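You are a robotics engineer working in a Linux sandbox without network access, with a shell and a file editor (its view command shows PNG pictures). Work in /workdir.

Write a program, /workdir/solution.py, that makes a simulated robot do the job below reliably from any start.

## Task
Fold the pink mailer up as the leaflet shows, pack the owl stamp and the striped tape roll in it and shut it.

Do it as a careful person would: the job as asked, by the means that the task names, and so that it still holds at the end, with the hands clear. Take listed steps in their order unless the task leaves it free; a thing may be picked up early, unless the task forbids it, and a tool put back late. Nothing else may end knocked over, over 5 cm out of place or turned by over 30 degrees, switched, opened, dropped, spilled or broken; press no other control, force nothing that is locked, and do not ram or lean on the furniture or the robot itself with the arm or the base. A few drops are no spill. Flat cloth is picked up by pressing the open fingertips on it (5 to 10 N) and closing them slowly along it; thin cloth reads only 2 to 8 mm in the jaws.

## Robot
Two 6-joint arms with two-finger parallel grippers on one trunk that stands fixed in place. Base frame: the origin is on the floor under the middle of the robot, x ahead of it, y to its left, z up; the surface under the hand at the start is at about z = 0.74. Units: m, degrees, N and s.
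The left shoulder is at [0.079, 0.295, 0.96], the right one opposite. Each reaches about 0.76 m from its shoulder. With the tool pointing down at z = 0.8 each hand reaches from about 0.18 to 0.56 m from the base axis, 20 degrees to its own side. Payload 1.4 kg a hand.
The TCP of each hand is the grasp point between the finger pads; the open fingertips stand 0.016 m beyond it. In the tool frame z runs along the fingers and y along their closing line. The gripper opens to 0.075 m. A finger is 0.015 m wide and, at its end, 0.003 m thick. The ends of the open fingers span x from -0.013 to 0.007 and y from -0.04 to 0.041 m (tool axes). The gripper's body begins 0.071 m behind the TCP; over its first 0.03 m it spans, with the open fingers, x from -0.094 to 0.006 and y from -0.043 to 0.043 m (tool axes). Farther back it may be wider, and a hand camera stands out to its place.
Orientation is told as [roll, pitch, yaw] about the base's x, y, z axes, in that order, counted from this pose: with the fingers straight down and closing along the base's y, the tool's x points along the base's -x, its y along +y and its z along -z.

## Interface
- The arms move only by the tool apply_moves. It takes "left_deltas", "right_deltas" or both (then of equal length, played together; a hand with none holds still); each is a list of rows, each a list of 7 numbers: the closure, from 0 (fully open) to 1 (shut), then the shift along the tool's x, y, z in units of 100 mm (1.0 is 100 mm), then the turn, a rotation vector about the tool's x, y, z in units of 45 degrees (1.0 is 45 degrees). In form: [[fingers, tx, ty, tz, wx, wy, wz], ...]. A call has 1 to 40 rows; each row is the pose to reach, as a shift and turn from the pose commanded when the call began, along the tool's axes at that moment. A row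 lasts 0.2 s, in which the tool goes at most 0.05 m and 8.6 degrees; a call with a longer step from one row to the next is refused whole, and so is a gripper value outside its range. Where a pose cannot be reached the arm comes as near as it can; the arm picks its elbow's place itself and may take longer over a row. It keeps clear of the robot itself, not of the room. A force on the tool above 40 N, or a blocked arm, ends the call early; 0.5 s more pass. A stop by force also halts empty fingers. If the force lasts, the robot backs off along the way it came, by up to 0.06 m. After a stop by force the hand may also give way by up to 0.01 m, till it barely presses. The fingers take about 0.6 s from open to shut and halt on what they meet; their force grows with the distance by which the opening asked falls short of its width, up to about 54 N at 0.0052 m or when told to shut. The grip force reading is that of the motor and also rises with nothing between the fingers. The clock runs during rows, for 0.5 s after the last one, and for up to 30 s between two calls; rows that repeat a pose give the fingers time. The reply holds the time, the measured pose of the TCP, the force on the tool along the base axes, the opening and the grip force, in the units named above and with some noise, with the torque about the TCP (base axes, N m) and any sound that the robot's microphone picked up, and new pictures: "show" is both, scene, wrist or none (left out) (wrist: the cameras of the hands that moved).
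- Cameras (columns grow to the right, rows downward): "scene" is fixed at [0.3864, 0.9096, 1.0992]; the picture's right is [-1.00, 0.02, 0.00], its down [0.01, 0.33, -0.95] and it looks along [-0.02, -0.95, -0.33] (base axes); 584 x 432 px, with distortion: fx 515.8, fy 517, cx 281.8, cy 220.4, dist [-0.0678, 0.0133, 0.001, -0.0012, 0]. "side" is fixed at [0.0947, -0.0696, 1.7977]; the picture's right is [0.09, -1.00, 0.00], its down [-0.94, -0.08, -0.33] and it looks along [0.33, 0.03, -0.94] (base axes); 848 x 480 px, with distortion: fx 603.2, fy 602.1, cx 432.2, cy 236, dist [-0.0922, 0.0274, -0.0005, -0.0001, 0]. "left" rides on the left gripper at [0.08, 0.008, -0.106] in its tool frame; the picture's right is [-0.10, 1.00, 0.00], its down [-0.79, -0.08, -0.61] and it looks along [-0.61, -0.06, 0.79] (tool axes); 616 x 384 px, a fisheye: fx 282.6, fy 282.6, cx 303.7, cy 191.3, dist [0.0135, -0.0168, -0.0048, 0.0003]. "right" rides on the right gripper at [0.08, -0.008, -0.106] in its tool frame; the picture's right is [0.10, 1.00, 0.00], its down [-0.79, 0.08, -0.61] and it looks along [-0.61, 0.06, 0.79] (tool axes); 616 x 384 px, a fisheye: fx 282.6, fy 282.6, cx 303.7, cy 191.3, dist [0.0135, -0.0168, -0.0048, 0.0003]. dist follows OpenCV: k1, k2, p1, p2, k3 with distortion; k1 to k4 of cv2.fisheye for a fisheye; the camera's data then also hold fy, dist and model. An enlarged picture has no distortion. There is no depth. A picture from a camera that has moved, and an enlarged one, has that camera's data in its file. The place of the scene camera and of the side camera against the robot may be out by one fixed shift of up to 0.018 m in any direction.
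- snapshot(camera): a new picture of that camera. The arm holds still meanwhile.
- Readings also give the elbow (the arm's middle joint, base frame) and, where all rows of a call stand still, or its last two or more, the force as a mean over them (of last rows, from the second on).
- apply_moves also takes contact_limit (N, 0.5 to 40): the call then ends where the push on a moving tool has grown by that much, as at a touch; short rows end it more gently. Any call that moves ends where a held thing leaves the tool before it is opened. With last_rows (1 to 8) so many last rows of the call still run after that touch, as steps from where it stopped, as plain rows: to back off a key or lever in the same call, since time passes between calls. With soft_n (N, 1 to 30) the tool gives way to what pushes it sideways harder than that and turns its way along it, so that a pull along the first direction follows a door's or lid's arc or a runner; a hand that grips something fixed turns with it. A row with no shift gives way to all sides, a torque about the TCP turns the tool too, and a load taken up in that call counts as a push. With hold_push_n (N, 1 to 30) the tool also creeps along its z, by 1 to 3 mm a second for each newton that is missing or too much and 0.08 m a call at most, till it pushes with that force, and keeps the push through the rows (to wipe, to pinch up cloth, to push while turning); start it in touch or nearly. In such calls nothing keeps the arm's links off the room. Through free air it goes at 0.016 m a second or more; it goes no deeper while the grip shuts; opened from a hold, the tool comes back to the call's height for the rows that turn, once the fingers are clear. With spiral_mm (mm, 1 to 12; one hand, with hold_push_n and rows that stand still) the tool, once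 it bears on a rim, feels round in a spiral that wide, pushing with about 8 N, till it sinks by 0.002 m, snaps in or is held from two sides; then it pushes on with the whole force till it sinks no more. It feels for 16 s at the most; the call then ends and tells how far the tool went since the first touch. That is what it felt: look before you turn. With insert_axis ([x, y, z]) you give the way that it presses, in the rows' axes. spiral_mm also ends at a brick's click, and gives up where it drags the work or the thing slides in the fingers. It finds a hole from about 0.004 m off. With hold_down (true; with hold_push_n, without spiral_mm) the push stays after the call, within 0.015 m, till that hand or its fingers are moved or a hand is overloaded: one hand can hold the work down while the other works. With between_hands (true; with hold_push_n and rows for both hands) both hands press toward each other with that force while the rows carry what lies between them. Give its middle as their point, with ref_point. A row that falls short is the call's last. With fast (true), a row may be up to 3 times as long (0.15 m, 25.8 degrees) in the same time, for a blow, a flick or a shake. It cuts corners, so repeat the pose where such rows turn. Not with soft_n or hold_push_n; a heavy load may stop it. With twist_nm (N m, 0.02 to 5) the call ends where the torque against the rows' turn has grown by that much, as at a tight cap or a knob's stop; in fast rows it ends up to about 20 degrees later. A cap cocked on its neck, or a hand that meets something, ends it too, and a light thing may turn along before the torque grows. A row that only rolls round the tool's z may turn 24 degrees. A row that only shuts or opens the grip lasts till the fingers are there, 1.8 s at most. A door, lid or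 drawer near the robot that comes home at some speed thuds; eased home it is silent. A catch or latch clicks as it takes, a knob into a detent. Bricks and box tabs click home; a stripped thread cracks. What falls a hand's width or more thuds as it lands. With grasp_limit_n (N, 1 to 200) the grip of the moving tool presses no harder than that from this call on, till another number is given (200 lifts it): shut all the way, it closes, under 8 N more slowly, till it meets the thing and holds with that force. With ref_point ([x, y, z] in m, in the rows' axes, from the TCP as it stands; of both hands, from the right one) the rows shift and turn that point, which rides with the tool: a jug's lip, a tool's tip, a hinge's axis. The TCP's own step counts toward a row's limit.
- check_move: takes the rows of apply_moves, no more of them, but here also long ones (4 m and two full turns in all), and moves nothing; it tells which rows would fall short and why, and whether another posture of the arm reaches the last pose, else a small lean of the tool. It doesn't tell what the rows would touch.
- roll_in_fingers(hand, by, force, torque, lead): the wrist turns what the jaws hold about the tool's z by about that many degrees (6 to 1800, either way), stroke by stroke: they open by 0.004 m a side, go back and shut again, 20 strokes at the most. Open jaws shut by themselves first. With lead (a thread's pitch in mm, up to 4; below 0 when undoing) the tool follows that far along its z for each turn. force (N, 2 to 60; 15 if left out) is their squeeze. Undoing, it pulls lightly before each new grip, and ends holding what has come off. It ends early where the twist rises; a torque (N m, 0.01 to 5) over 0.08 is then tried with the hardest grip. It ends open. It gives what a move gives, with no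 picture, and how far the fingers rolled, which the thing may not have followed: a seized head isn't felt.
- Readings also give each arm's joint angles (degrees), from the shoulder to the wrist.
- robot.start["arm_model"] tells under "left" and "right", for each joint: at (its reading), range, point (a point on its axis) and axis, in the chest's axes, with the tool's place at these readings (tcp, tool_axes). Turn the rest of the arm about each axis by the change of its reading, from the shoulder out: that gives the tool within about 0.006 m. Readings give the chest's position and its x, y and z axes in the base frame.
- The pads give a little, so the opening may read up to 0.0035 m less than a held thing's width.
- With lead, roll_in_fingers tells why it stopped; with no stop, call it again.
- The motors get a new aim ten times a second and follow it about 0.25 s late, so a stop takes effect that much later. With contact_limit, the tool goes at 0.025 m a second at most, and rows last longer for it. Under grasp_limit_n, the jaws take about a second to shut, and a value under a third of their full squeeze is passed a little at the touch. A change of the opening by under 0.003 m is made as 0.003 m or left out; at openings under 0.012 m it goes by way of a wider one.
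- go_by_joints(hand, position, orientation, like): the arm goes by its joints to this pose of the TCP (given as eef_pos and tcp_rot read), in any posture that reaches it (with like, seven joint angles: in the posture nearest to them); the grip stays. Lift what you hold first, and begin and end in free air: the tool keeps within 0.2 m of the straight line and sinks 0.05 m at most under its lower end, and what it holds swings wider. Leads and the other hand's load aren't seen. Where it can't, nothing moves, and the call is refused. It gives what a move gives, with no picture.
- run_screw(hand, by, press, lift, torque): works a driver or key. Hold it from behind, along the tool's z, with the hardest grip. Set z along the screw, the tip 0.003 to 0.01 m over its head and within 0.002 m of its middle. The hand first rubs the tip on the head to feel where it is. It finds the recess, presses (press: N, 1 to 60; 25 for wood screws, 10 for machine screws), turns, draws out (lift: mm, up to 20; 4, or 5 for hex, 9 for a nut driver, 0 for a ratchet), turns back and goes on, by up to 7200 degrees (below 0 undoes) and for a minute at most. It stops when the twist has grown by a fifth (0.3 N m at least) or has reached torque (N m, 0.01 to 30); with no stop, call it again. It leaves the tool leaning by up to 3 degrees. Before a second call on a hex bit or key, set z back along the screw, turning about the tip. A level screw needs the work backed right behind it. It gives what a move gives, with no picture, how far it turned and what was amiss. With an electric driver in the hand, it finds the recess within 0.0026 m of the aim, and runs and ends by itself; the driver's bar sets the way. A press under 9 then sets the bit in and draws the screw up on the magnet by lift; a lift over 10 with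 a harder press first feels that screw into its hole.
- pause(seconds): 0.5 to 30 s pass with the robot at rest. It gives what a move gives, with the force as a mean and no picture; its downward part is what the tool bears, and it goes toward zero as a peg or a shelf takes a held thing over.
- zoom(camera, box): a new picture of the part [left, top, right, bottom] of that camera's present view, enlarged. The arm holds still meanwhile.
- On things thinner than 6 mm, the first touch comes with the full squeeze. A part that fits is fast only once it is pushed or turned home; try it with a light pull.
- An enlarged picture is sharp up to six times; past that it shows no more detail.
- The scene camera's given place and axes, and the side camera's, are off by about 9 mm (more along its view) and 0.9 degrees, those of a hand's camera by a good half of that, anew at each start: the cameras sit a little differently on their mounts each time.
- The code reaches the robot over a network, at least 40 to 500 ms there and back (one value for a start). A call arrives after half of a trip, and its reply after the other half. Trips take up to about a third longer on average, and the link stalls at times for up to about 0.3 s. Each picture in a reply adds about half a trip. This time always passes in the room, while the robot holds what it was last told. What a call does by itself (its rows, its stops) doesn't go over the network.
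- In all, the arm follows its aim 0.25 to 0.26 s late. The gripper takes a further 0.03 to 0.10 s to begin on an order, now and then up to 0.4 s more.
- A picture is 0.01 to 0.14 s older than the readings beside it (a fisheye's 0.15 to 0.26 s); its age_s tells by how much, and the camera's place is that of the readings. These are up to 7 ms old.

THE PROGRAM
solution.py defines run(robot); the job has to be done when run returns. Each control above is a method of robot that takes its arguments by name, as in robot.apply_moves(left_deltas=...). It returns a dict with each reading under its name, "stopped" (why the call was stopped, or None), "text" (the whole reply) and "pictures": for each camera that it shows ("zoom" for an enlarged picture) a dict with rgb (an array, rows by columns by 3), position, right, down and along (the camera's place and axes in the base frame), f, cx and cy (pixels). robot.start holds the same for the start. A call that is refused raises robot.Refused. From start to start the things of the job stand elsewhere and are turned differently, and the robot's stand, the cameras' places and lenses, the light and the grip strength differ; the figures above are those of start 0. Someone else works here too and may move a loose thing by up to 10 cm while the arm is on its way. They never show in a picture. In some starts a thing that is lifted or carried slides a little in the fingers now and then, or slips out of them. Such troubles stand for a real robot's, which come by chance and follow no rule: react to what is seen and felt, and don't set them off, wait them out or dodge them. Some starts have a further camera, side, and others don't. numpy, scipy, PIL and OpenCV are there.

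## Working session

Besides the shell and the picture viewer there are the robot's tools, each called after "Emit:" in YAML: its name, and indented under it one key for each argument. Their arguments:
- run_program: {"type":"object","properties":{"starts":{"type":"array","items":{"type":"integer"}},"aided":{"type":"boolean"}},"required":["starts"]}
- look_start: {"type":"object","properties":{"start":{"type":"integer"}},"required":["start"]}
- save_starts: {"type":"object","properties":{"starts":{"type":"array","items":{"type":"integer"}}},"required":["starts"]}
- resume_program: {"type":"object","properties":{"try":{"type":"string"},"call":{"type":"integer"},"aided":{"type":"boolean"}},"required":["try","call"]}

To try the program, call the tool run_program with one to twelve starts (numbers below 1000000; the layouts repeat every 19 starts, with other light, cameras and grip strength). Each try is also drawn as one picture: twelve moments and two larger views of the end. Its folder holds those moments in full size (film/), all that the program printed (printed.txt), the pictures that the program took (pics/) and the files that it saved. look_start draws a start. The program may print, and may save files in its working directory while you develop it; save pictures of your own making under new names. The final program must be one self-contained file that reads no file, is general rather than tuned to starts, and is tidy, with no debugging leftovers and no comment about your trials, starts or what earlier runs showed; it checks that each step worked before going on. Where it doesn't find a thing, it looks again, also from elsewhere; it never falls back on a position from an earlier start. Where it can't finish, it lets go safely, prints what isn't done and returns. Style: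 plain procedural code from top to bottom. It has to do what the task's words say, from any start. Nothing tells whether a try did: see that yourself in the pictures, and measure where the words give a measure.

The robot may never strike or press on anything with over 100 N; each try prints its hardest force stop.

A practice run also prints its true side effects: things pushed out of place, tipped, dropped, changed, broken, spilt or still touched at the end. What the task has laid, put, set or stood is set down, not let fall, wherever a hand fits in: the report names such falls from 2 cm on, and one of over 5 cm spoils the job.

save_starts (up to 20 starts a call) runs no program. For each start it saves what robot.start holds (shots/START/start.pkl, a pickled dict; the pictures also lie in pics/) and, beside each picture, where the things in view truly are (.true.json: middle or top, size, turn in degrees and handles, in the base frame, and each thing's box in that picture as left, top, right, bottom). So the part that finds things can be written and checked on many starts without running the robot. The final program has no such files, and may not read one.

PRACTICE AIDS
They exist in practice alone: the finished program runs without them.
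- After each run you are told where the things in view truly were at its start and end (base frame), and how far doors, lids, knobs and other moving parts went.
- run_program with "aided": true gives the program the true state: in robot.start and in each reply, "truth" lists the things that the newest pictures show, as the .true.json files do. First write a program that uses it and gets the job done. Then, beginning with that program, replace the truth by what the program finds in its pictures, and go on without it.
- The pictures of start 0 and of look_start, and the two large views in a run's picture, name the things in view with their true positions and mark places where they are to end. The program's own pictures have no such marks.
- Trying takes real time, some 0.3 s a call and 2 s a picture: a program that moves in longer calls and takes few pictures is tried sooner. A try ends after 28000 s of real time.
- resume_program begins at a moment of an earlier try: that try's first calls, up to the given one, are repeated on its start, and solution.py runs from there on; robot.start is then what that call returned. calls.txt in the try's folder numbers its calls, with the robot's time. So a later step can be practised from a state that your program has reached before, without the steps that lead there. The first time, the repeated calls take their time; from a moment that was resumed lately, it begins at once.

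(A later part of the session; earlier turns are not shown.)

```bash
cd /workdir/dev/n; cat model.py vis.py world.py
```

```text
# ---------------------------------------------------------------- the mailer

HALF = 0.0015


def make_panels():
    """The blank's panels as it lies flat: u to the right, v toward the lid, from the middle of the base."""
    panels = {}

    def add(name, parent, hinge, out, outline):
        outline, out = np.array(outline) / 1000, np.asarray(out, float)
        if cv2.contourArea(outline.astype(np.float32), True) < 0:
            outline = outline[::-1]
        hull = cv2.convexHull(outline.astype(np.float32))[:, 0].astype(float)
        normals = np.array([unit([e[1], -e[0]]) for e in np.roll(hull, -1, 0) - hull])
        grid = np.stack(np.meshgrid(*[np.linspace(a, b, 2 + int((b - a) / 0.009)) for a, b in zip(hull.min(0), hull.max(0))]), -1).reshape(-1, 2)
        limits, reach = np.sum(hull * normals, 1), outline @ out[:2] - hinge / 1000
        dots = np.r_[grid[(grid @ normals.T - limits).max(1) < 1e-4], hull]
        panels[name] = SimpleNamespace(parent=parent, hinge=out * hinge / 1000 + HALF * UP, out=out, axis=np.cross(out, UP),
                                       length=reach.max(), width=np.ptp(outline[reach < 1e-4] @ out[1::-1]), outline=outline, normals=normals, limits=limits,
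                                       dots=np.c_[dots, np.full(len(dots), HALF)], chain=panels[parent].chain + [name] if parent else [])

    def mirrored(half):
        return half + [(-u, v) for u, v in half[::-1]]

    add('base', None, 0, V, mirrored([(88.3, -51.6), (88.3, 51.6)]))
    add('front wall', 'base', 51.6, -V, mirrored([(4, -104.5), (8.5, -108), (10.5, -114.3), (85, -114.3), (85, -51.6)]))
    add('back wall', 'base', 51.6, V, mirrored([(85, 51.6), (85, 114.5)]))
    add('lid', 'back wall', 114.5, V, mirrored([(76.5, 114.5), (76.5, 213.5)]))
    add('tuck flap', 'lid', 213.5, V, mirrored([(72.5, 213.5), (72.5, 249), (70.8, 257), (66, 264), (59, 268.7), (51, 270.3)]))
    ear = np.array([(85, 54.7), (128, 54.7), (131.7, 58.5), (131.7, 96.5), (107.5, 110.5), (85, 112)])
    wing = np.array([(76.5, 117), (85, 117.5), (95, 121), (104, 127), (112, 135), (120, 145), (130.5, 159), (130.5, 187.5), (76.5, 206.5)])
    for side, s in SIDE.items():
        def strip(near, wide, far, narrow):
            return [(s * near, -wide), (s * far, -narrow), (s * far, narrow), (s * near, wide)]
        add(side + ' front ear', 'front wall', 85, s * U, ear * [s, -1])
        add(side + ' back ear', 'back wall', 85, s * U, ear * [s, 1])
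        add(side + ' outer wall', 'base', 88.3, s * U, strip(88.3, 52.7, 151.3, 52.7))
        add(side + ' wall top', side + ' outer wall', 151.3, s * U, strip(151.3, 48.9, 158, 48.7))
        add(side + ' inner wall', side + ' wall top', 158, s * U, strip(158, 48.7, 218.5, 45.7))
        add(side + ' lid wing', 'lid', 76.5, s * U, wing * [s, 1])
    return panels


def make_edges():
    """Points along the panels' edges, their directions, their panels and the crease that each lies on."""
    found = []
    for i, (name, p) in enumerate(PANELS.items()):
        for a, b in zip(p.outline, np.roll(p.outline, -1, 0)):
            n, along = max(1, int(np.linalg.norm(b - a) / 0.004)), np.r_[unit(b - a), 0]
            for t in (np.arange(n) + 0.5) / n:
                x = np.r_[a + (b - a) * t, HALF]
                creases = [j for j, (other, q) in enumerate(PANELS.items())
                           if q.parent and name in (other, q.parent) and abs(along @ q.axis) > 0.99 and abs((x - q.hinge) @ q.out) < 1e-4]
                if abs(x[0]) < 0.218 or abs(x[1]) > 0.012:
                    found.append((x, along, i, creases[0] if creases else 0))
    return [np.array(column) for column in zip(*found)]


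PANELS = make_panels()
HINGES = list(PANELS)[1:]
MOVES_WITH = np.array([[k in p.chain for k in HINGES] for p in PANELS.values()])
EDGE_POINTS, EDGE_ALONG, EDGE_PANEL, EDGE_CREASE = make_edges()


def panel_frames(box, angles):
    frames = {'base': box}
    for name in HINGES:
        p = PANELS[name]
        R = rot(p.axis, angles[name])
        frames[name] = frames[p.parent] @ T(p.hinge - R @ p.hinge, R)
    return frames


def card_points(names, **angles):
    frames = panel_frames(S.box, {**S.angles, **angles})
    return np.concatenate([np.zeros((0, 3))] + [apply(frames[k], PANELS[k].dots) for k in names])


def carried(name):
    """A panel and those that hang on it."""
    return [k for k, p in PANELS.items() if name in p.chain]


def obstacles(without=(), *more, **angles):
    """Points on the mailer and on the things around it."""
    return cKDTree(np.concatenate([S.room_points, card_points([k for k in PANELS if k not in without], **angles), *more]))


# ---------------------------------------------------------------- pictures

def given_pose(pic):
    return T(pic['position'], Rot.from_matrix(np.c_[pic['right'], pic['down'], pic['along']]).as_matrix())


def project(pic, camera, points):
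    X = (np.atleast_2d(points) - camera[:3, 3]) @ camera[:3, :3]
    if pic.get('model') == 'fisheye':
        r = np.hypot(X[:, 0], X[:, 1])
        angle = np.arctan2(r, X[:, 2])
        x, y = X[:, :2].T * angle * np.polyval([*pic['dist'][::-1], 1], angle ** 2) / np.maximum(r, 1e-9)
    else:
        x, y = X[:, :2].T / np.maximum(X[:, 2], 1e-3)
        if 'dist' in pic:
            (k1, k2, p1, p2, k3), (x, y) = pic['dist'], np.clip([x, y], -1.5, 1.5)
            r2 = x * x + y * y
            s = np.polyval([k3, k2, k1, 1], r2)
            x, y = x * s + 2 * p1 * x * y + p2 * (r2 + 2 * x * x), y * s + p1 * (r2 + 2 * y * y) + 2 * p2 * x * y
    return np.c_[pic['cx'] + pic['f'] * x, pic['cy'] + pic.get('fy', pic['f']) * y]


def edge_normals(pic, camera, points, along):
    """Pixels of edge points, the edges' normals there, and how the pixels move with the points."""
    at = project(pic, camera, points)
    slopes = np.stack([(project(pic, camera, points + 1e-5 * e) - at) / 1e-5 for e in np.eye(3)], 2)
    t = np.einsum('nij,nj->ni', slopes, along)
    return at, np.c_[t[:, 1], -t[:, 0]] / (np.linalg.norm(t, axis=1)[:, None] + 1e-9), slopes


def sample(image, xy, how=cv2.INTER_LINEAR):
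    xy = xy.astype(np.float32)
    return cv2.remap(image, xy[..., 0], xy[..., 1], how, borderMode=cv2.BORDER_REPLICATE)


def covered(frames, eye, points, own, reach=0.995, grow=0.002):
    """Which sight lines from the eye pass through a panel other than their own."""
    hit = np.zeros(len(points), bool)
    for i, (name, p) in enumerate(PANELS.items()):
        M = frames[name]
        e, X = (eye - M[:3, 3]) @ M[:3, :3], (points - M[:3, 3]) @ M[:3, :3]
        t = (HALF - e[2]) / (X[:, 2] - e[2] + 1e-12)
        Q = e[:2] + t[:, None] * (X[:, :2] - e[:2])
        hit |= ((Q @ p.normals.T - p.limits).max(1) < grow) & (t > 0) & (t < reach) & (own != i)
    return hit


def behind_arms(view, points):
    """Which points the arms hide from a camera."""
    eye = view.camera[:3, 3]
    sight = points - eye
    far = np.linalg.norm(sight, axis=1)[:, None]
    B, r = view.arms - eye, np.tile(BALL_RADII, 2)
    ahead = sight / far @ B.T
    return ((np.sum(B * B, 1) - ahead ** 2 < r * r) & (ahead > r + 0.06) & (ahead < far)).any(1)


def visible_edges(view, box, angles, panels=None):
    frames, eye = panel_frames(box, angles), view.camera[:3, 3]
    M = np.array(list(frames.values()))[EDGE_PANEL]
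    P, along, normal = np.einsum('nij,nj->ni', M[:, :3, :3], EDGE_POINTS) + M[:, :3, 3], np.einsum('nij,nj->ni', M[:, :3, :3], EDGE_ALONG), M[:, :3, 2]
    sight = (eye - P) / np.linalg.norm(eye - P, axis=1)[:, None]
    facing = np.sum(sight * normal, 1)
    P += normal * np.sign(facing)[:, None] * HALF
    fold = np.array([0, *[angles[k] for k in HINGES]])[EDGE_CREASE]
    at = project(view.pic, view.camera, P)
    keep = (np.abs(facing) > 0.12) & ((EDGE_CREASE == 0) | (fold > 50) & (facing < 0)) & (sight @ view.camera[:3, 2] < -0.3)
    keep &= ((at > 3) & (at < np.array(view.pic['rgb'].shape[1::-1]) - 4)).all(1)
    i = np.flatnonzero(keep if panels is None else keep & panels[EDGE_PANEL])
    i = i[~covered(frames, eye, P[i], EDGE_PANEL[i]) & ~behind_arms(view, P[i])]
    P, out = P[i], np.cross(along[i], normal[i])
    at, n, slopes = edge_normals(view.pic, view.camera, P, along[i])
    n *= np.sign(np.einsum('ni,nij,nj->n', n, slopes, out))[:, None]
    return SimpleNamespace(points=P, at=at, normal=n, slopes=slopes, panel=EDGE_PANEL[i], crease=EDGE_CREASE[i] > 0, frames=frames,
                           free=~covered(frames, eye, P + out * 0.006, EDGE_PANEL[i], 10, 0.001))


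def features(pic):
    """Brightness, blueness, how pink a pixel is, and whether it shows the robot."""
    plain = 'dist' in pic
    im = cv2.GaussianBlur(pic['rgb'].astype(np.float32), (0, 0), 0.7 if plain else 1.2)
    logs = np.log(im + 6)
    red, blue = logs[..., 0] - logs[..., 1], logs[..., 2] - logs[..., 1]
    pink = ramp(blue, -0.2, -0.08) * np.maximum(ramp(red, 0.1, 0.16), ramp(im[..., 0], 235, 247)) * ramp(red, 0.85, 0.7) * ramp(im[..., 0], 60, 85)
    dark = ((im[..., 0] < 110) & (red < 0.24) & (blue > -0.17)).astype(np.uint8)
    dark = cv2.dilate(cv2.morphologyEx(dark, cv2.MORPH_OPEN, np.ones((5, 5) if plain else (9, 9), np.uint8)), np.ones((7, 7), np.uint8))
    return np.dstack([logs.mean(2), blue, pink, dark]).astype(np.float32)


def ramp(x, low, high):
    return np.clip((x - low) / (high - low), 0, 1)


def match_edges(view, e, reach, outline_only=False):
    """Offset along each edge's normal to the likeliest border of a pink face, and its weight."""
    s, along = np.arange(-reach - 4, reach + 4.01, 0.5), np.c_[-e.normal[:, 1], e.normal[:, 0]]
    strips = sum(sample(view.features, (e.at + k * along)[:, None] + s[:, None] * e.normal[:, None]) for k in (-1.2, 0, 1.2)) / 3

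    def at(k):
        return strips[:, 8 + k:strips.shape[1] - 8 + k]

    change, s = at(2) - at(-2), s[8:-8]
    step = np.hypot(change[..., 0], 1.5 * change[..., 1])
    peak = np.pad((step[:, 1:-1] >= step[:, :-2]) & (step[:, 1:-1] > step[:, 2:]), ((0, 0), (1, 1)))
    score = peak * ramp(step, 0.04, 0.16) * np.minimum(at(-4), at(-7))[..., 2] * (np.maximum(at(0), at(4))[..., 3] < 0.3)
    score = score * np.where(e.free[:, None], 1 - 0.8 * np.maximum(at(5), at(8))[..., 2], 0. if outline_only else 1.)
    score *= np.exp(-0.5 * (s / (0.7 * reach)) ** 2)
    k, row = np.clip(score.argmax(1), 1, len(s) - 2), np.arange(len(score))
    a, b, c = step[row, k - 1], step[row, k], step[row, k + 1]
    return s[k] + 0.5 * np.clip(0.5 * (a - c) / np.minimum(a - 2 * b + c, -1e-6), -1, 1), score[row, k] * (score[row, k] > 0.12)


FINGER_OUTLINE = np.array([(6.5, 19.57, -40), (6.5, 13.33, -25), (6.5, 7.83, -12), (6.5, 6.34, -5), (6.5, 5.53, 0), (6.5, 4.06, 8), (6.5, 3.01, 14),
                           (6.5, 2.55, 16), (6.5, 0, 16), (-4.56, 0, 16), (-11.84, 0, 8), (-18.36, 0, 0), (-24.85, 0, -10), (-31.31, 0, -20)]) / 1000


def find_mount(h, reply):
    """Where a hand's camera sits on its tool, from the outline of the open fingers, and how much of it fits."""
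    pic = reply['pictures'][h]
    given = np.linalg.inv(reading(h, reply)) @ given_pose(pic)
    P, along = [], []
    for s in (-1, 1):
        outline = (FINGER_OUTLINE + HALF_OPEN * V) * [1, s, 1]
        for a, b, n in zip(outline, outline[1:], [5, 5, 4, 3, 4, 4, 1, 2, 3, 3, 3, 3, 3]):
            P += [a + (b - a) * t for t in (np.arange(n) + 0.5) / n]
            along += [(a - b) * s] * n
    P, red = np.array(P), cv2.GaussianBlur(pic['rgb'][..., 0].astype(np.float32), (0, 0), 0.7)
    prior, x, mount = np.diag(np.repeat([0.004, 0.006], 3) ** -2), np.zeros(6), given
    for reach in (20, 14, 10, 6, 4, 3, 3):
        at, normal, slopes = edge_normals(pic, mount, P, np.array(along))
        s = np.arange(-reach - 1, reach + 1.01, 0.25)
        strips = sample(red, at[:, None] + s[:, None] * normal[:, None], cv2.INTER_CUBIC)
        step = (strips[:, 8:] - strips[:, :-8]) * (strips[:, :-8] < 140)
        offset, found = s[4:-4][step.argmax(1)], step.max(1) > 25
        g = np.einsum('ni,nij->nj', normal, slopes)
        J, dx = -np.c_[g, np.cross(P - mount[:3, 3], g)], np.zeros(6)
        for i in range(6):
            w = found / (1 + ((offset - J @ dx) / max(0.6, reach / 4 * (3 - i))) ** 2)
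            dx = np.linalg.solve(J.T @ (J * w[:, None]) + prior, J.T @ (w * offset) - prior @ x)
        x += dx
        mount = nudged(given, x)
    return mount, np.mean(found & (np.abs(offset - J @ dx) < 0.7))


def nudged(M, x):
    return T(M[:3, 3] + x[:3], rotv(x[3:6]) @ M[:3, :3])


# ---------------------------------------------------------------- keeping track

SLOTS = {name: slice(6 * i, 6 * i + 6) for i, name in enumerate(('box', 'left', 'right', 'scene', 'side'))}
FIRST_HINGE = 30
STATES = FIRST_HINGE + len(HINGES)


def set_up(robot):
    """The filter holds the mailer's place and folds, the arms' joint offsets and the fixed cameras' errors."""
    S.robot, S.last = robot, robot.start
    read_arms(robot.start)
    S.command = {h: reading(h) for h in HANDS}
    S.grip = {h: float(np.clip(1 - robot.start[h + '_opening'] / (2 * HALF_OPEN), 0, 1)) for h in HANDS}
    S.fixed = {k: pic for k, pic in robot.start['pictures'].items() if k not in HANDS}
    S.angles, S.offset = dict.fromkeys(HINGES, 0.), {k: np.zeros(6) for k in list(SLOTS)[1:]}
    S.holding = dict.fromkeys(HANDS)
    S.seen_at, S.trim = {h: joints(h) for h in HANDS}, {h: np.zeros(6) for h in HANDS}
    S.mount = {h: find_mount(h, robot.start)[0] for h in HANDS}
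    arm, camera = np.radians([0.8, 0.8, 0.8, 2.5, 2.5, 3.5]), np.repeat([0.012, np.radians(0.8)], 3)
    S.spread = np.diag(np.r_[0.02, 0.02, 0.002, 1e-4, 1e-4, 0.05, arm, arm, camera, camera, np.full(len(HINGES), 0.002)] ** 2)


def loosen(shift, turn):
    """The mailer may have slid by about this much."""
    S.spread[[0, 1, 5], [0, 1, 5]] += np.array([shift, shift, np.radians(turn)]) ** 2


def expect(name, angle, spread):
    i = FIRST_HINGE + HINGES.index(name)
    S.spread[i, :] = S.spread[:, i] = 0
    S.spread[i, i], S.angles[name] = np.radians(spread) ** 2, float(angle)


def place_camera(view):
    if view.name in HANDS:
        camera = true_pose(view.name, view.reply) @ S.mount[view.name]
    else:
        camera, fixed = given_pose(view.pic), S.offset[view.name]
        camera = nudged(camera, fixed)
    view.camera = nudged(camera, view.error)


def view_of(name, pic, reply):
    arms = [balls(h, joints(h, reply) + S.offset[h], 1 - reply[h + '_opening'] / (2 * HALF_OPEN))[0] for h in HANDS]
    view = SimpleNamespace(name=name, pic=pic, reply=reply, features=features(pic), error=np.zeros(6), arms=np.concatenate(arms))
    place_camera(view)
    return view


def picture(name, middle=(0, 0.02, 0.03), radius=0.2):
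    """A new view; that of a fixed camera is enlarged round a point in the mailer's frame."""
    if name in HANDS:
        return view_of(name, note(S.robot.snapshot(camera=name))['pictures'][name], S.last)
    pic, point = S.fixed[name], apply(S.box, middle)
    size = np.array(pic['rgb'].shape[1::-1])
    half = np.minimum(pic['f'] * radius / np.linalg.norm(point - pic['position']) * size / size[1], size / 2)
    centre = np.clip(project(pic, nudged(given_pose(pic), S.offset[name]), point)[0], half, size - half)
    return view_of(name, note(S.robot.zoom(camera=name, box=[int(x) for x in (*centre - half, *centre + half)]))['pictures']['zoom'], S.last)


def edge_rows(view, reach, columns, own):
    """The misfits of the mailer's edges in a view, and how they change with what the filter holds."""
    e = visible_edges(view, S.box, S.angles)
    if not len(e.points):
        return None
    scale = np.clip(np.median(np.linalg.norm(e.slopes, axis=(1, 2))) / 1800, 0.6, 2)
    offset, weight = match_edges(view, e, max(3, int(reach * scale)), reach > 10)
    g, P = np.einsum('ni,nij->nj', e.normal, e.slopes), e.points
    J = np.zeros((len(P), columns))
    J[:, SLOTS['box']] = np.c_[g, np.cross(P - S.box[:3, 3], g)]
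    J[:, own] = J[:, SLOTS[view.name]] = -np.c_[g, np.cross(P - view.camera[:3, 3], g)]
    if view.name in HANDS:
        _, axes, points = fk(view.name, joints(view.name, view.reply) + S.offset[view.name])
        J[:, SLOTS[view.name]] = np.array([-np.cross(P - p, g) @ a for a, p in zip(axes[0], points[0])]).T
    for k, name in enumerate(HINGES):
        M, p = e.frames[name], PANELS[name]
        J[:, FIRST_HINGE + k] = MOVES_WITH[e.panel, k] * (np.cross(P - apply(M, p.hinge), g) @ M[:3, :3] @ p.axis)
    noise = np.hypot(0.6, np.linalg.norm(g, axis=1) * np.where(e.crease, 0.0012, 0.0005))
    return J, offset, weight, noise, np.maximum(noise * 1.5, reach * scale / 5), e.panel


def observe(views, reaches=(14, 9, 6, 4, 3)):
    """One filter update from some views; gives the share of the expected edges that were found."""
    for view in views:
        if view.name in HANDS:
            h, q = view.name, joints(view.name, view.reply)
            moved, S.seen_at[h] = min(np.linalg.norm(q - S.seen_at[h]), 90), q
            S.spread[SLOTS[h], SLOTS[h]] += np.diag(np.radians(np.array([0.3, 0.5, 0.5, 1, 1, 1]) * (0.03 + moved / 150)) ** 2)
    n, own = STATES + 6 * len(views), [slice(STATES + 6 * j, STATES + 6 * j + 6) for j in range(len(views))]
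    prior = np.diag(np.r_[np.zeros(STATES), np.tile(np.repeat([0.0003, 0.001], 3), len(views)) ** -2])
    prior[:STATES, :STATES] = np.linalg.inv(S.spread)
    x = np.zeros(n)
    for reach in reaches:
        rows = [r for r in (edge_rows(view, reach, n, slot) for view, slot in zip(views, own)) if r]
        if not rows:
            return 0.
        (J, offset, weight, noise, tolerance, panel), dx = map(np.concatenate, zip(*rows)), np.zeros(n)
        for i in range(6):
            w = weight / (1 + ((offset - J @ dx) / (tolerance * max(1, 3 - i))) ** 2) ** 2 / noise ** 2 / 6
            information = J.T @ (J * w[:, None]) + prior
            dx = np.linalg.solve(information, J.T @ (w * offset) - prior @ x)
        x += dx
        S.box = nudged(S.box, dx)
        for name in S.offset:
            S.offset[name] = S.offset[name] + (np.degrees if name in HANDS else np.asarray)(dx[SLOTS[name]])
        for name, change in zip(HINGES, np.degrees(dx[FIRST_HINGE:])):
            S.angles[name] += change
        for view, slot in zip(views, own):
            view.error = view.error + dx[slot]
            place_camera(view)
    spread = np.linalg.inv(information)[:STATES, :STATES]
    S.spread = (spread + spread.T) / 2
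    return np.mean((weight > 0) & (np.abs(offset - J @ dx) < 2 * noise))


def agreement(view, angles, name):
    """How much of a flap's outline shows in a view if the folds stand at these angles."""
    e = visible_edges(view, S.box, angles, MOVES_WITH[:, HINGES.index(name)])
    if not len(e.points):
        return 0.
    offset, weight = match_edges(view, e, 4)
    return np.sum(weight * np.exp(-0.5 * (offset / 2.5) ** 2))


def scan(views, name, low, high):
    """Finds a fold's angle within a range."""
    angles = np.arange(low, high + 0.1, 2.)
    scores = [sum(agreement(view, {**S.angles, name: a}, name) for view in views) for a in angles]
    expect(name, angles[np.argmax(scores)], 3)
```

```bash
cd /workdir/dev/n; cat ops.py
```

```text
# ---------------------------------------------------------------- handling the card

CARD = 2 * HALF
CREASE_STIFFNESS = 1.9
LEANS = range(-30, 41, 10)
PARKED = {'left': np.array([-80, -5, 85, 80, 90, -85.]), 'right': np.array([-32, -5, 85, 80, 90, -85.])}


def park(h):
    travel(h, PARKED[h], 0.)


def look(*cameras, **where):
    return observe([picture(name, **where) for name in cameras if name in HANDS or name in S.fixed])


def approach(o):
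    """Brings a hand to the first waypoint of an option, has it look from there and lays the waypoints out anew."""
    other = OTHER[o.hand]
    go_line(o)  #D
    if not S.holding[other] and arm_room(o.balls, balls_now(other)[:1]) < 0.03:
        park(other)
    travel(o.hand, o.ways[0])
    look(o.hand)
    o.ways = o.again()[0] or o.ways


def crease(name):
    """A flap's hinge, the way it points when unfolded, the way it rises and its axis, in the mailer's frame."""
    p = PANELS[name]
    M = panel_frames(np.eye(4), S.angles)[p.parent]
    return apply(M, p.hinge), M[:3, :3] @ p.out, M[:3, 2], M[:3, :3] @ p.axis


def kept(angle):
    """The fold that a crease keeps after it was bent this far."""
    return 0.575 * max(angle - 9, 0)


def moment(name, angle):
    """What it takes to hold a crease at this angle."""
    if name == 'front wall':
        return 0.22 * ramp(angle - S.angles[name], 0, 12)
    return CREASE_STIFFNESS * PANELS[name].width * np.radians(max(0, angle - max(S.angles[name], kept(angle))))


def grip_for(gap):
    return float(np.clip(1 - gap / (2 * HALF_OPEN), 0, 1))


def press_ways(spot, across, grip, sign, lean, force):
    """Two fingertips come down on flat card and press it."""
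    R = frame(rot(across, lean) @ -UP, sign * np.cross(across, UP))
    tip = corner(R, -UP) * [1, 0, 1]
    ways = [way(spot + z * UP, R, grip, tip) for z in (0.05, 0.012, CARD)]
    return ways + [pushing(ways[-1], -force * UP)], abs(lean) * 1e-4


def clamp_ways(name, spot, sign, lean, force):
    """The fingers take an upright panel by its faces, from above, and press it down."""
    hinge, out, up, axis = crease(name)
    along, normal = rot(axis, S.angles[name]) @ out, rot(axis, S.angles[name]) @ up
    R = frame(rot(normal, lean) @ -along, sign * axis)
    place = hinge + spot + (PANELS[name].length - 0.023) * along
    ways = [way(place + z * along, R, 0.55) for z in (0.05, 0.034, 0)]
    return ways + [way(place, R, 1.), way(place, R, 1., force=-force * along)], abs(lean) * 5e-5


def clamps(name, spots, force, *swept):
    return options(clamp_ways, product([name], spots, (1, -1), range(-60, 61, 15), [force]), obstacles([name], *swept), card_points([name]))


def hold(o):
    approach(o)
    settle(o.hand, o.ways[1], 0.002)
    follow(0.005, rest=1, **{o.hand: o.ways[2:]})
    S.holding[o.hand] = o.ways[-2::-1]
    line('hold', o.hand, o.ways[1].point)  #D


def let_go(h):
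    ways, S.holding[h] = S.holding[h], None
    follow(0.01, **{h: ways})


def carry_ways(name, spot, sign, lean, path):
    ways, cost = clamp_ways(name, spot, sign, lean, 0)
    held, path = ways[-1], [np.linalg.inv(S.box) @ M for M in path]

    def at(M, w):
        return way(apply(M @ w.pose, w.point), M[:3, :3] @ w.pose[:3, :3], w.grip)

    return ways[:-1] + [at(M, held) for M in path] + [at(path[-1], w) for w in ways[2::-1]], cost


def carry(name, spot, places):
    """Slides the blank through some places by an upright flap."""
    path = [S.box]
    for place in places:
        begin, n = path[-1], 1 + int(np.divide(apart(path[-1], place), [0.02, 8]).max())
        path += [blend(begin, place, (i + 1) / n) for i in range(n)]
    o = best(options(carry_ways, product([name], [spot], (1, -1), range(-30, 31, 15), [path]), obstacles(PANELS)))
    approach(o)
    h, ways = o.hand, o.ways
    settle(h, ways[1], 0.002)
    follow(0.006, rest=1, **{h: ways[2:4]})
    before = true_pose(h)
    follow(0.008, 3, **{h: ways[4:-3]})
    settle(h, ways[-4], 0.003)
    after = true_pose(h)
    line('carried', h, TIP)  #D
    follow(0.01, **{h: ways[-3:]})
    R = rotv(logr(after[:3, :3] @ before[:3, :3].T) * UP)
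    S.box = T((apply(after, TIP) - R @ apply(before, TIP)) * [1, 1, 0], R) @ S.box
    print('  box by hand', S.box[:2, 3].round(3), np.degrees(logr(S.box[:3, :3]))[2].round(1))  #D
    S.tb = tbox()  #D
    loosen(0.006, 3)
    look(h, 'scene')


def flip_ways(name, spot, sign, lean, behind, turn=45, press=17):
    hinge, out, _, axis = crease(name)
    span = PANELS[name].length + behind
    grip = grip_for(span + 0.005)
    R = rot(axis, -np.degrees(CARD / span) - 0.5) @ frame(rot(out, lean) @ -UP, sign * axis)
    finger = -np.sign(R[:, 1] @ out)
    tip = np.array([corner(R, -UP)[0], finger * HALF_OPEN * (1 - grip), 0.016])
    place = hinge + spot - behind * out + HALF * UP
    ways = [way(place + z * UP, R, grip, tip) for z in (0.06, 0.005, -0.003)]
    ways.append(way(place + 0.25 * span * out - 0.002 * UP, R, grip, tip - 0.25 * span * finger * V, -press * UP))
    tip = tip * [1, 0, 1] + finger * (span / 2 + 0.001) * V
    ways += [way(place - 0.001 * out, rot(axis, a) @ R, grip, tip, -press * UP) for a in np.linspace(3, turn, 8)]
    return ways + [shifted(ways[-1], 0.04 * (UP - ways[-1].pose[:3, 2]))], abs(lean) * 1e-4


def flip(name, spots, behind=0.008, squeeze=11):
    """One finger presses behind a flat flap's crease, the other grips its edge, and the hand tips the flap up."""
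    o = best(options(flip_ways, product([name], spots, (1, -1), LEANS, [behind]), obstacles()))
    approach(o)
    h, ways = o.hand, o.ways
    settle(h, ways[1])
    follow(0.003, rest=1, **{h: ways[2]})
    follow(0.005, rest=1, **{h: ways[3]})
    line('press', h, ways[1].point, h, ways[1].point * [1, -1, 1])  #D
    for w in ways[3:-1]:
        w.grip += 0.25
    follow(rest=1, limit=squeeze, **{h: ways[3]})
    follow(0.01, 3, **{h: ways[4:-1]})
    line('turn', h, ways[4].point)  #D
    R, wide = ways[-2].pose[:3, :3], min(S.last[h + '_opening'] / 2 + 0.004, HALF_OPEN)
    tip = ways[-2].point * [1, 0, 1] + np.sign(ways[-2].point[1]) * wide * V
    free = way(in_box(h, tip - np.sign(tip[1]) * 0.004 * V), R, grip_for(2 * wide), tip)
    follow(rest=1, limit=200, **{h: pushing(free, -6 * UP)})
    follow(**{h: [shifted(free, z * UP) for z in (0.015, 0.06)]})
    line('off', h, tip)  #D


def sweep_ways(name, spot, tilt, lean, roll, end):
    """The shut fingers get under a raised flap, lift its edge with their side and push it over with their tip."""
    hinge, out, up, axis = crease(name)
    length, begin = PANELS[name].length, S.angles[name]
    R = frame(-up - np.tan(np.radians(tilt)) * out + np.tan(np.radians(lean)) * axis, -out) @ rot(UP, roll)
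    tip = corner(np.eye(3), R.T @ rot(axis, 90 - tilt) @ up)
    shank = unit(np.array([0.0065 if tip[0] > 0.004 else tip[0] * 1.2, tip[1] * 2.2, 0]) - tip)
    rise = R @ shank
    steep = np.degrees(np.arctan2(rise @ up, rise @ out))
    floor = 0.002 + (R @ (tip - corner(R, -up))) @ up
    ways = []
    for a in np.linspace(begin, end, 2 + int((end - begin) / 8)):
        along, normal = rot(axis, a) @ out, rot(axis, a) @ up
        if a < steep:
            deep = np.clip((length * along @ up - floor) / (rise @ up), 0.003, 0.013)
            point, radius, push = tip + shank * deep, length, rot(axis, steep) @ up
        else:
            point, radius, push = corner(R, normal), length - 0.013, normal
        ways.append(way(hinge + spot + radius * along - HALF * normal, R, 1., point, moment(name, a) / radius * push / (push @ normal)))
    ways = [shifted(ways[0], 0.02 * out + 0.035 * up), shifted(ways[0], 0.015 * out + 0.002 * up), *ways]
    return ways if steep < 70 else None, steep * 2e-4 + abs(lean) * 1e-4


def plan_sweep(name, spots, end, holds):
    choices = product([name], spots, (25, 35, 45), range(-30, 31, 15), range(-90, 91, 30), [end])
    swept = [card_points(carried(name), **{name: a}) for a in (70, 100, 130, 150, 165)]
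    return best(options(sweep_ways, choices, obstacles(carried(name))),
                options(press_ways, [(*spot, sign, lean, 17) for spot, sign, lean in product(holds, (1, -1), range(-20, 21, 10))], obstacles((), *swept)))


def sweep(name, spots, end, holds):
    """Folds a raised flap far over while the other hand holds the blank down."""
    o, helper = plan_sweep(name, spots, end, holds)
    hold(helper)
    approach(o)
    h, ways = o.hand, o.ways
    settle(h, ways[1], 0.0015)
    track(h, ways[2:])
    if name == 'front wall':  #D
        hinge, out, up, axis = crease(name)  #D
        w = ways[-1]; at = apply(w.pose, w.point) - hinge  #D
        for a in (5, 10, 15, 20, 25, 29):  #D
            follow(0.004, rest=1, **{h: way(hinge + rot(axis, a) @ at, w.pose[:3, :3], 1., w.point, min(12, 5 + a) * unit(-up - 0.35 * out))})  #D
            line('hard %s' % np.round((hinge + rot(axis, a) @ at) * 1000), h, w.point, helper.hand, TIP); print('    ', S.last[h + '_wrist_force'], S.last[helper.hand + '_wrist_force'])  #D
            if np.linalg.norm(push(h)) > 26: break  #D
        for _ in range(2):  #D
            note(S.robot.pause(seconds=15)); line('wait', h, w.point)  #D
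    S.trim[h] *= 0
    back = [pushing(w, w.force * t) for w, t in zip(ways[::-1], np.linspace(1, 0, 1 + int((end - kept(end) + 12) / 8)))]
    hinge, out, up, axis = crease(name)
    follow(0.008, **{h: back + [shifted(back[-1], 0.015 * out + 0.01 * up), shifted(back[-1], 0.03 * out + 0.06 * up)]})
    expect(name, kept(end), 8)
    line('back', h, TIP)  #D
    let_go(helper.hand)
    look(h, 'scene')


def curl_ways(name, spot, radius, sign, lean):
    """One open finger takes a flap round its upright crease; then both pinch it against the panel that it hangs on."""
    hinge, out, up, axis = crease(name)
    rising = axis * np.sign(axis @ UP)
    c, s = cs(lean)
    R = frame(-c * rising - s * out, sign * (c * out - s * rising))
    finger, ways = np.sign(R[:, 1] @ up), []
    ahead = R.T @ -out * 0.018 * np.tan(np.radians(max(0, 41 - lean))) * (sign > 0)
    for a in np.r_[S.angles[name] - 18, np.arange(S.angles[name], 150, 12), 158]:
        along, normal = rot(axis, a) @ out, rot(axis, a) @ up
        place = hinge + spot * rising + radius * along - HALF * normal
        grip = grip_for(radius + 0.018 if a < 100 else (place - hinge) @ up + HALF + 0.003 * ramp(a, 140, 100))
        push = moment(name, a) / radius * normal
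        ways.append(way(place, R, grip, corner(R, normal, grip, finger) + ahead * ramp(a, 0, 25), push if a < 100 else (push @ out) * out))
    ways.append(way(hinge + spot * rising - radius * out + 0.003 * up, R, 1., corner(R, -out) * [1, 0, 1] + ahead))
    return [shifted(ways[0], -0.03 * R[:, 2] - 0.015 * up), shifted(ways[0], -0.015 * R[:, 2] - 0.005 * up), *ways], 0.3 * np.linalg.norm(ahead)


def plan_curl(name, spot, radius, held, holds, force):
    choices = [(name, spot, radius, sign, lean) for sign, lean in product((1, -1), range(0, 91, 15))]
    swept = [card_points([name], **{name: a}) for a in (45, 90, 135, 172)]
    touched = [name, PANELS[name].parent, held]
    return best(options(curl_ways, choices, obstacles(touched), np.concatenate([card_points(touched), *swept])), clamps(held, holds, force, *swept))


def curl(name, spot, radius, held, holds, force):
    """Folds a flap on an upright panel right over while the other hand steadies the panel."""
    o, helper = plan_curl(name, spot, radius, held, holds, force)
    hold(helper)
    look(helper.hand, 'scene')
    approach(o)
    h, ways = o.hand, o.ways
    follow(0.01, **{h: ways[1]})
    settle(h, ways[2], 0.002)
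    track(h, ways[3:-1])
    follow(0.005, rest=3, **{h: ways[-1]})
    line('pinched', h, ways[-1].point, helper.hand, TIP)  #D
    S.trim[h] *= 0
    back = [pushing(w, NO_FORCE) for w in ways[-2:8:-1]]
    follow(0.008, **{h: back + [shifted(back[-1], -0.07 * back[-1].pose[:3, 2])]})
    expect(name, 100, 8)
    let_go(helper.hand)
    look(h, 'scene')


def raise_ways(side, lean, fold, end, press=9):
    """The hand takes a back ear and turns the back wall up by it."""
    ear = side + ' back ear'
    hinge, out, up, axis = crease(ear)
    along, back = rot(axis, fold) @ out, np.cross(up, U)
    c, s = cs(lean)
    R = frame(-c * along - s * back, -back)
    place = hinge + 0.076 * back + 0.024 * along
    free = rot(axis, S.angles[ear]) @ out
    ways = [way(hinge + 0.076 * back + r * free, R, 0.5) for r in (0.07, 0.056)] + [way(place, R, 0.5), way(place, R, 1.)]
    hinge, out, up, axis = crease('back wall')
    for a in np.linspace(S.angles['back wall'], end, 10)[1:]:
        turn = rot(axis, a - S.angles['back wall'])
        pose = T(hinge - turn @ hinge, turn) @ ways[3].pose
        lever = np.interp(a, [50, 87], [0.06, moment('back wall', 87) / press])
        at = hinge + SIDE[side] * 0.085 * U - lever * V
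        ways.append(way(at, pose[:3, :3], 1., apply(np.linalg.inv(pose), at), -moment('back wall', a) / lever * UP))
    return ways, 0.


def raisings(side, leans, end):
    moving = carried('back wall')
    found = options(raise_ways, product([side], leans, (100, 88, 76), [end]), obstacles(moving))
    raised = cKDTree(card_points(moving, **{'back wall': end}))
    for o in found:
        o.room = min(o.room, thing_room(o.balls[-1:], raised, PAST_HAND))
    return found


def raise_wall(o, end):
    approach(o)
    h, ways = o.hand, o.ways
    settle(h, ways[1], 0.002)
    follow(0.005, rest=1, **{h: ways[2:4]})
    line('clamped', h, TIP)  #D
    follow(0.008, 3, rest=1, **{h: ways[4:]})
    line('raised %s' % np.round(apply(ways[-1].pose, TIP) * 1000), h, TIP)  #D
    expect('back wall', end, 4)


def free_ear(h):
    """Opens a hand where it stands and draws it back along its fingers."""
    S.trim[h] *= 0
    here = np.linalg.inv(S.box) @ true_pose(h)
    free = way(apply(here, TIP), here[:3, :3], S.grip[h])
    follow(0.005, **{h: free})
    free.grip = 0.5
    follow(0.008, **{h: [free, free, shifted(free, -0.035 * here[:3, 2]), shifted(free, -0.05 * here[:3, 2] + 0.01 * UP)]})
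    S.holding[h] = None


def side_panels(side):
    return [side + k for k in (' outer wall', ' wall top', ' inner wall')]


# Stages of rolling a side: steps, the three folds, the finger's place on the inner wall and its push.
ROLL = [(2, 2, 9, 36, 0.047, 1.5), (6, 48, 10, 36, 0.047, 1.2), (5, 88, 3, 21, 0.008, 1.8), (2, 92, 15, 36, 0.008, 9),
        (7, 91, 102, 38, 0.010, 10), (2, 90, 98, 55, 0.024, 5), (3, 90, 95, 76, 0.044, 2.5)]


def side_ways(side, spot, sign, lean, tilt):
    """One finger lifts a side flap and takes it over the ears; the other comes down outside, and both pinch the double wall."""
    names, (outer, _, inner) = side_panels(side), [PANELS[k] for k in side_panels(side)]
    out, axis = outer.out, outer.axis
    upright, ways = frame(rot(out, lean) @ -UP, sign * axis), []
    finger = -np.sign(upright[:, 1] @ out)
    stages = [np.array([*[S.angles[k] for k in names], 0.047, 0])]
    for steps, *stage in ROLL:
        stages += list(np.linspace(stages[-1], stage, steps + 1)[1:])
    for *folds, radius, force in stages:
        M, total = panel_frames(np.eye(4), {**S.angles, **dict(zip(names, folds))})[names[2]], sum(folds)
        R, normal = rot(axis, -np.interp(total, [70, 140, 210, 262], [tilt, 15, 15, 0])) @ upright, M[:3, 2]
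        edge, shank = apply(M, inner.hinge + spot + inner.length * out - HALF * UP), unit([0, 0.2 * finger, -1])
        if R @ shank @ normal > 0 and total < 90:
            floor = 0.002 + R @ (corner(R, normal) - corner(R, -UP)) @ UP
            place, along = edge, shank * np.clip((edge[2] - floor) / (R @ shank)[2], 0.003, inner.length - radius)
        else:
            place, along = edge - (inner.length - radius) * M[:3, :3] @ out, 0
        grip = grip_for((outer.hinge - place) @ out / abs(R[:, 1] @ out) + np.interp(total, [185, 205], [0.01, 0.002]))
        ways.append(way(place, R, grip, corner(R, normal, grip, finger) + along, force * (normal if total < 180 else normal * UP)))
    ways.append(way(outer.hinge + spot - 0.0033 * out + 0.017 * UP, upright, 1., corner(upright, -UP) * [1, 0, 1]))
    return [shifted(ways[0], 0.02 * out + 0.035 * UP), shifted(ways[0], 0.018 * out + 0.002 * UP), *ways], abs(lean) * 5e-5


def side_options(side, **angles):
    choices = product([side], [k * V for k in (-0.02, 0, 0.02)], (1, -1), range(-45, 46, 15), (30, 45))
    things = obstacles(side_panels(side) + [side + ' front ear', side + ' back ear'], **angles)
    return options(side_ways, choices, things)


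def roll_side(o):
    approach(o)
    h, ways = o.hand, o.ways
    settle(h, ways[1], 0.0015)
    track(h, ways[2:-1], 0.004)
    follow(0.004, rest=3, **{h: ways[-1]})
    line('pinched', h, ways[-1].point, OTHER[h], TIP)  #D


def lower_ways(spot, roll, lean):
    """The side of the shut fingers slides down the tuck flap's edge and tips the lid; then their tip takes over."""
    slope, ways = rot(U, 50) @ UP, []
    flank = {0: 40, 90: 17, 180: 0}[abs(roll)]
    for angle in np.linspace(S.angles['lid'], 84, 11):
        frames = panel_frames(np.eye(4), {**S.angles, 'lid': angle})
        along = frames['lid'][:3, 1]
        R = rot(U, min(50 - flank, 100 - angle)) @ frame(rot(V, lean) @ -UP, V) @ rot(UP, roll)
        if along @ UP > slope @ UP:
            place = apply(frames['tuck flap'], spot + 0.2703 * V) - slope * np.interp(along @ UP, [slope @ UP, 1], [0.076, 0.025])
        else:
            place = apply(frames['lid'], spot + np.interp(angle, [50, 84], [0.193, 0.18]) * V)
        ways.append(way(place, R, 1., corner(R, -V), -1.5 * UP))
    return [shifted(ways[0], 0.02 * V + 0.02 * UP), shifted(ways[0], 0.01 * V + 0.01 * UP), *ways], abs(lean) * 1e-4


TENT = [(90, 0), (87, 25), (84, 50), (80, 72), (73, 88), (64, 101), (54, 114), (60, 115), (66, 115)]


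def tuck_ways(spot, sign, lean, arm=0.03):
    """Two fingertips bend the tuck flap over the front wall, pinch it into a roof with the lid and lead it in."""
    upright, ways = frame(rot(V, lean) @ -UP, sign * U), []
    finger = np.sign(upright[:, 1] @ V)
    begin = S.angles['lid'] + S.angles['back wall'] - 90
    for lid, tuck in [(a, 0) for a in np.linspace(begin, 80, 4)] + TENT:
        frames = panel_frames(np.eye(4), {**S.angles, 'lid': lid + 90 - S.angles['back wall'], 'tuck flap': tuck})
        on_lid, on_tuck = apply(frames['lid'], spot + (0.2135 - arm) * V), apply(frames['tuck flap'], spot + (0.2135 + arm) * V)
        span = on_lid - on_tuck
        R, grip = rot(U, np.degrees(np.arctan2(span @ UP, span @ V))) @ upright, grip_for(np.linalg.norm(span) - 0.002)
        point = np.array([corner(R, -UP)[0], finger * HALF_OPEN * (1 - grip), 0.016])
        ways.append(way(on_lid, R, grip, point, np.interp(len(ways), [0, 4, 6, 8, 10], [0, 4, 9, 6, 2]) * -UP))
    for lid in (72, 80, 86, 92):
        frames = panel_frames(np.eye(4), {**S.angles, 'lid': lid + 90 - S.angles['back wall']})
        R, grip = rot(U, np.interp(lid, [66, 90], [10, -15])) @ upright, grip_for(0.05)
        point = np.array([corner(R, -UP)[0], finger * HALF_OPEN * (1 - grip), 0.016])
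        ways.append(way(apply(frames['lid'], spot + (0.2135 - arm) * V), R, grip, point, -6 * UP))
    return [shifted(ways[0], -0.03 * ways[0].pose[:3, 2]), shifted(ways[0], -0.012 * ways[0].pose[:3, 2]), *ways], abs(lean) * 1e-4
```

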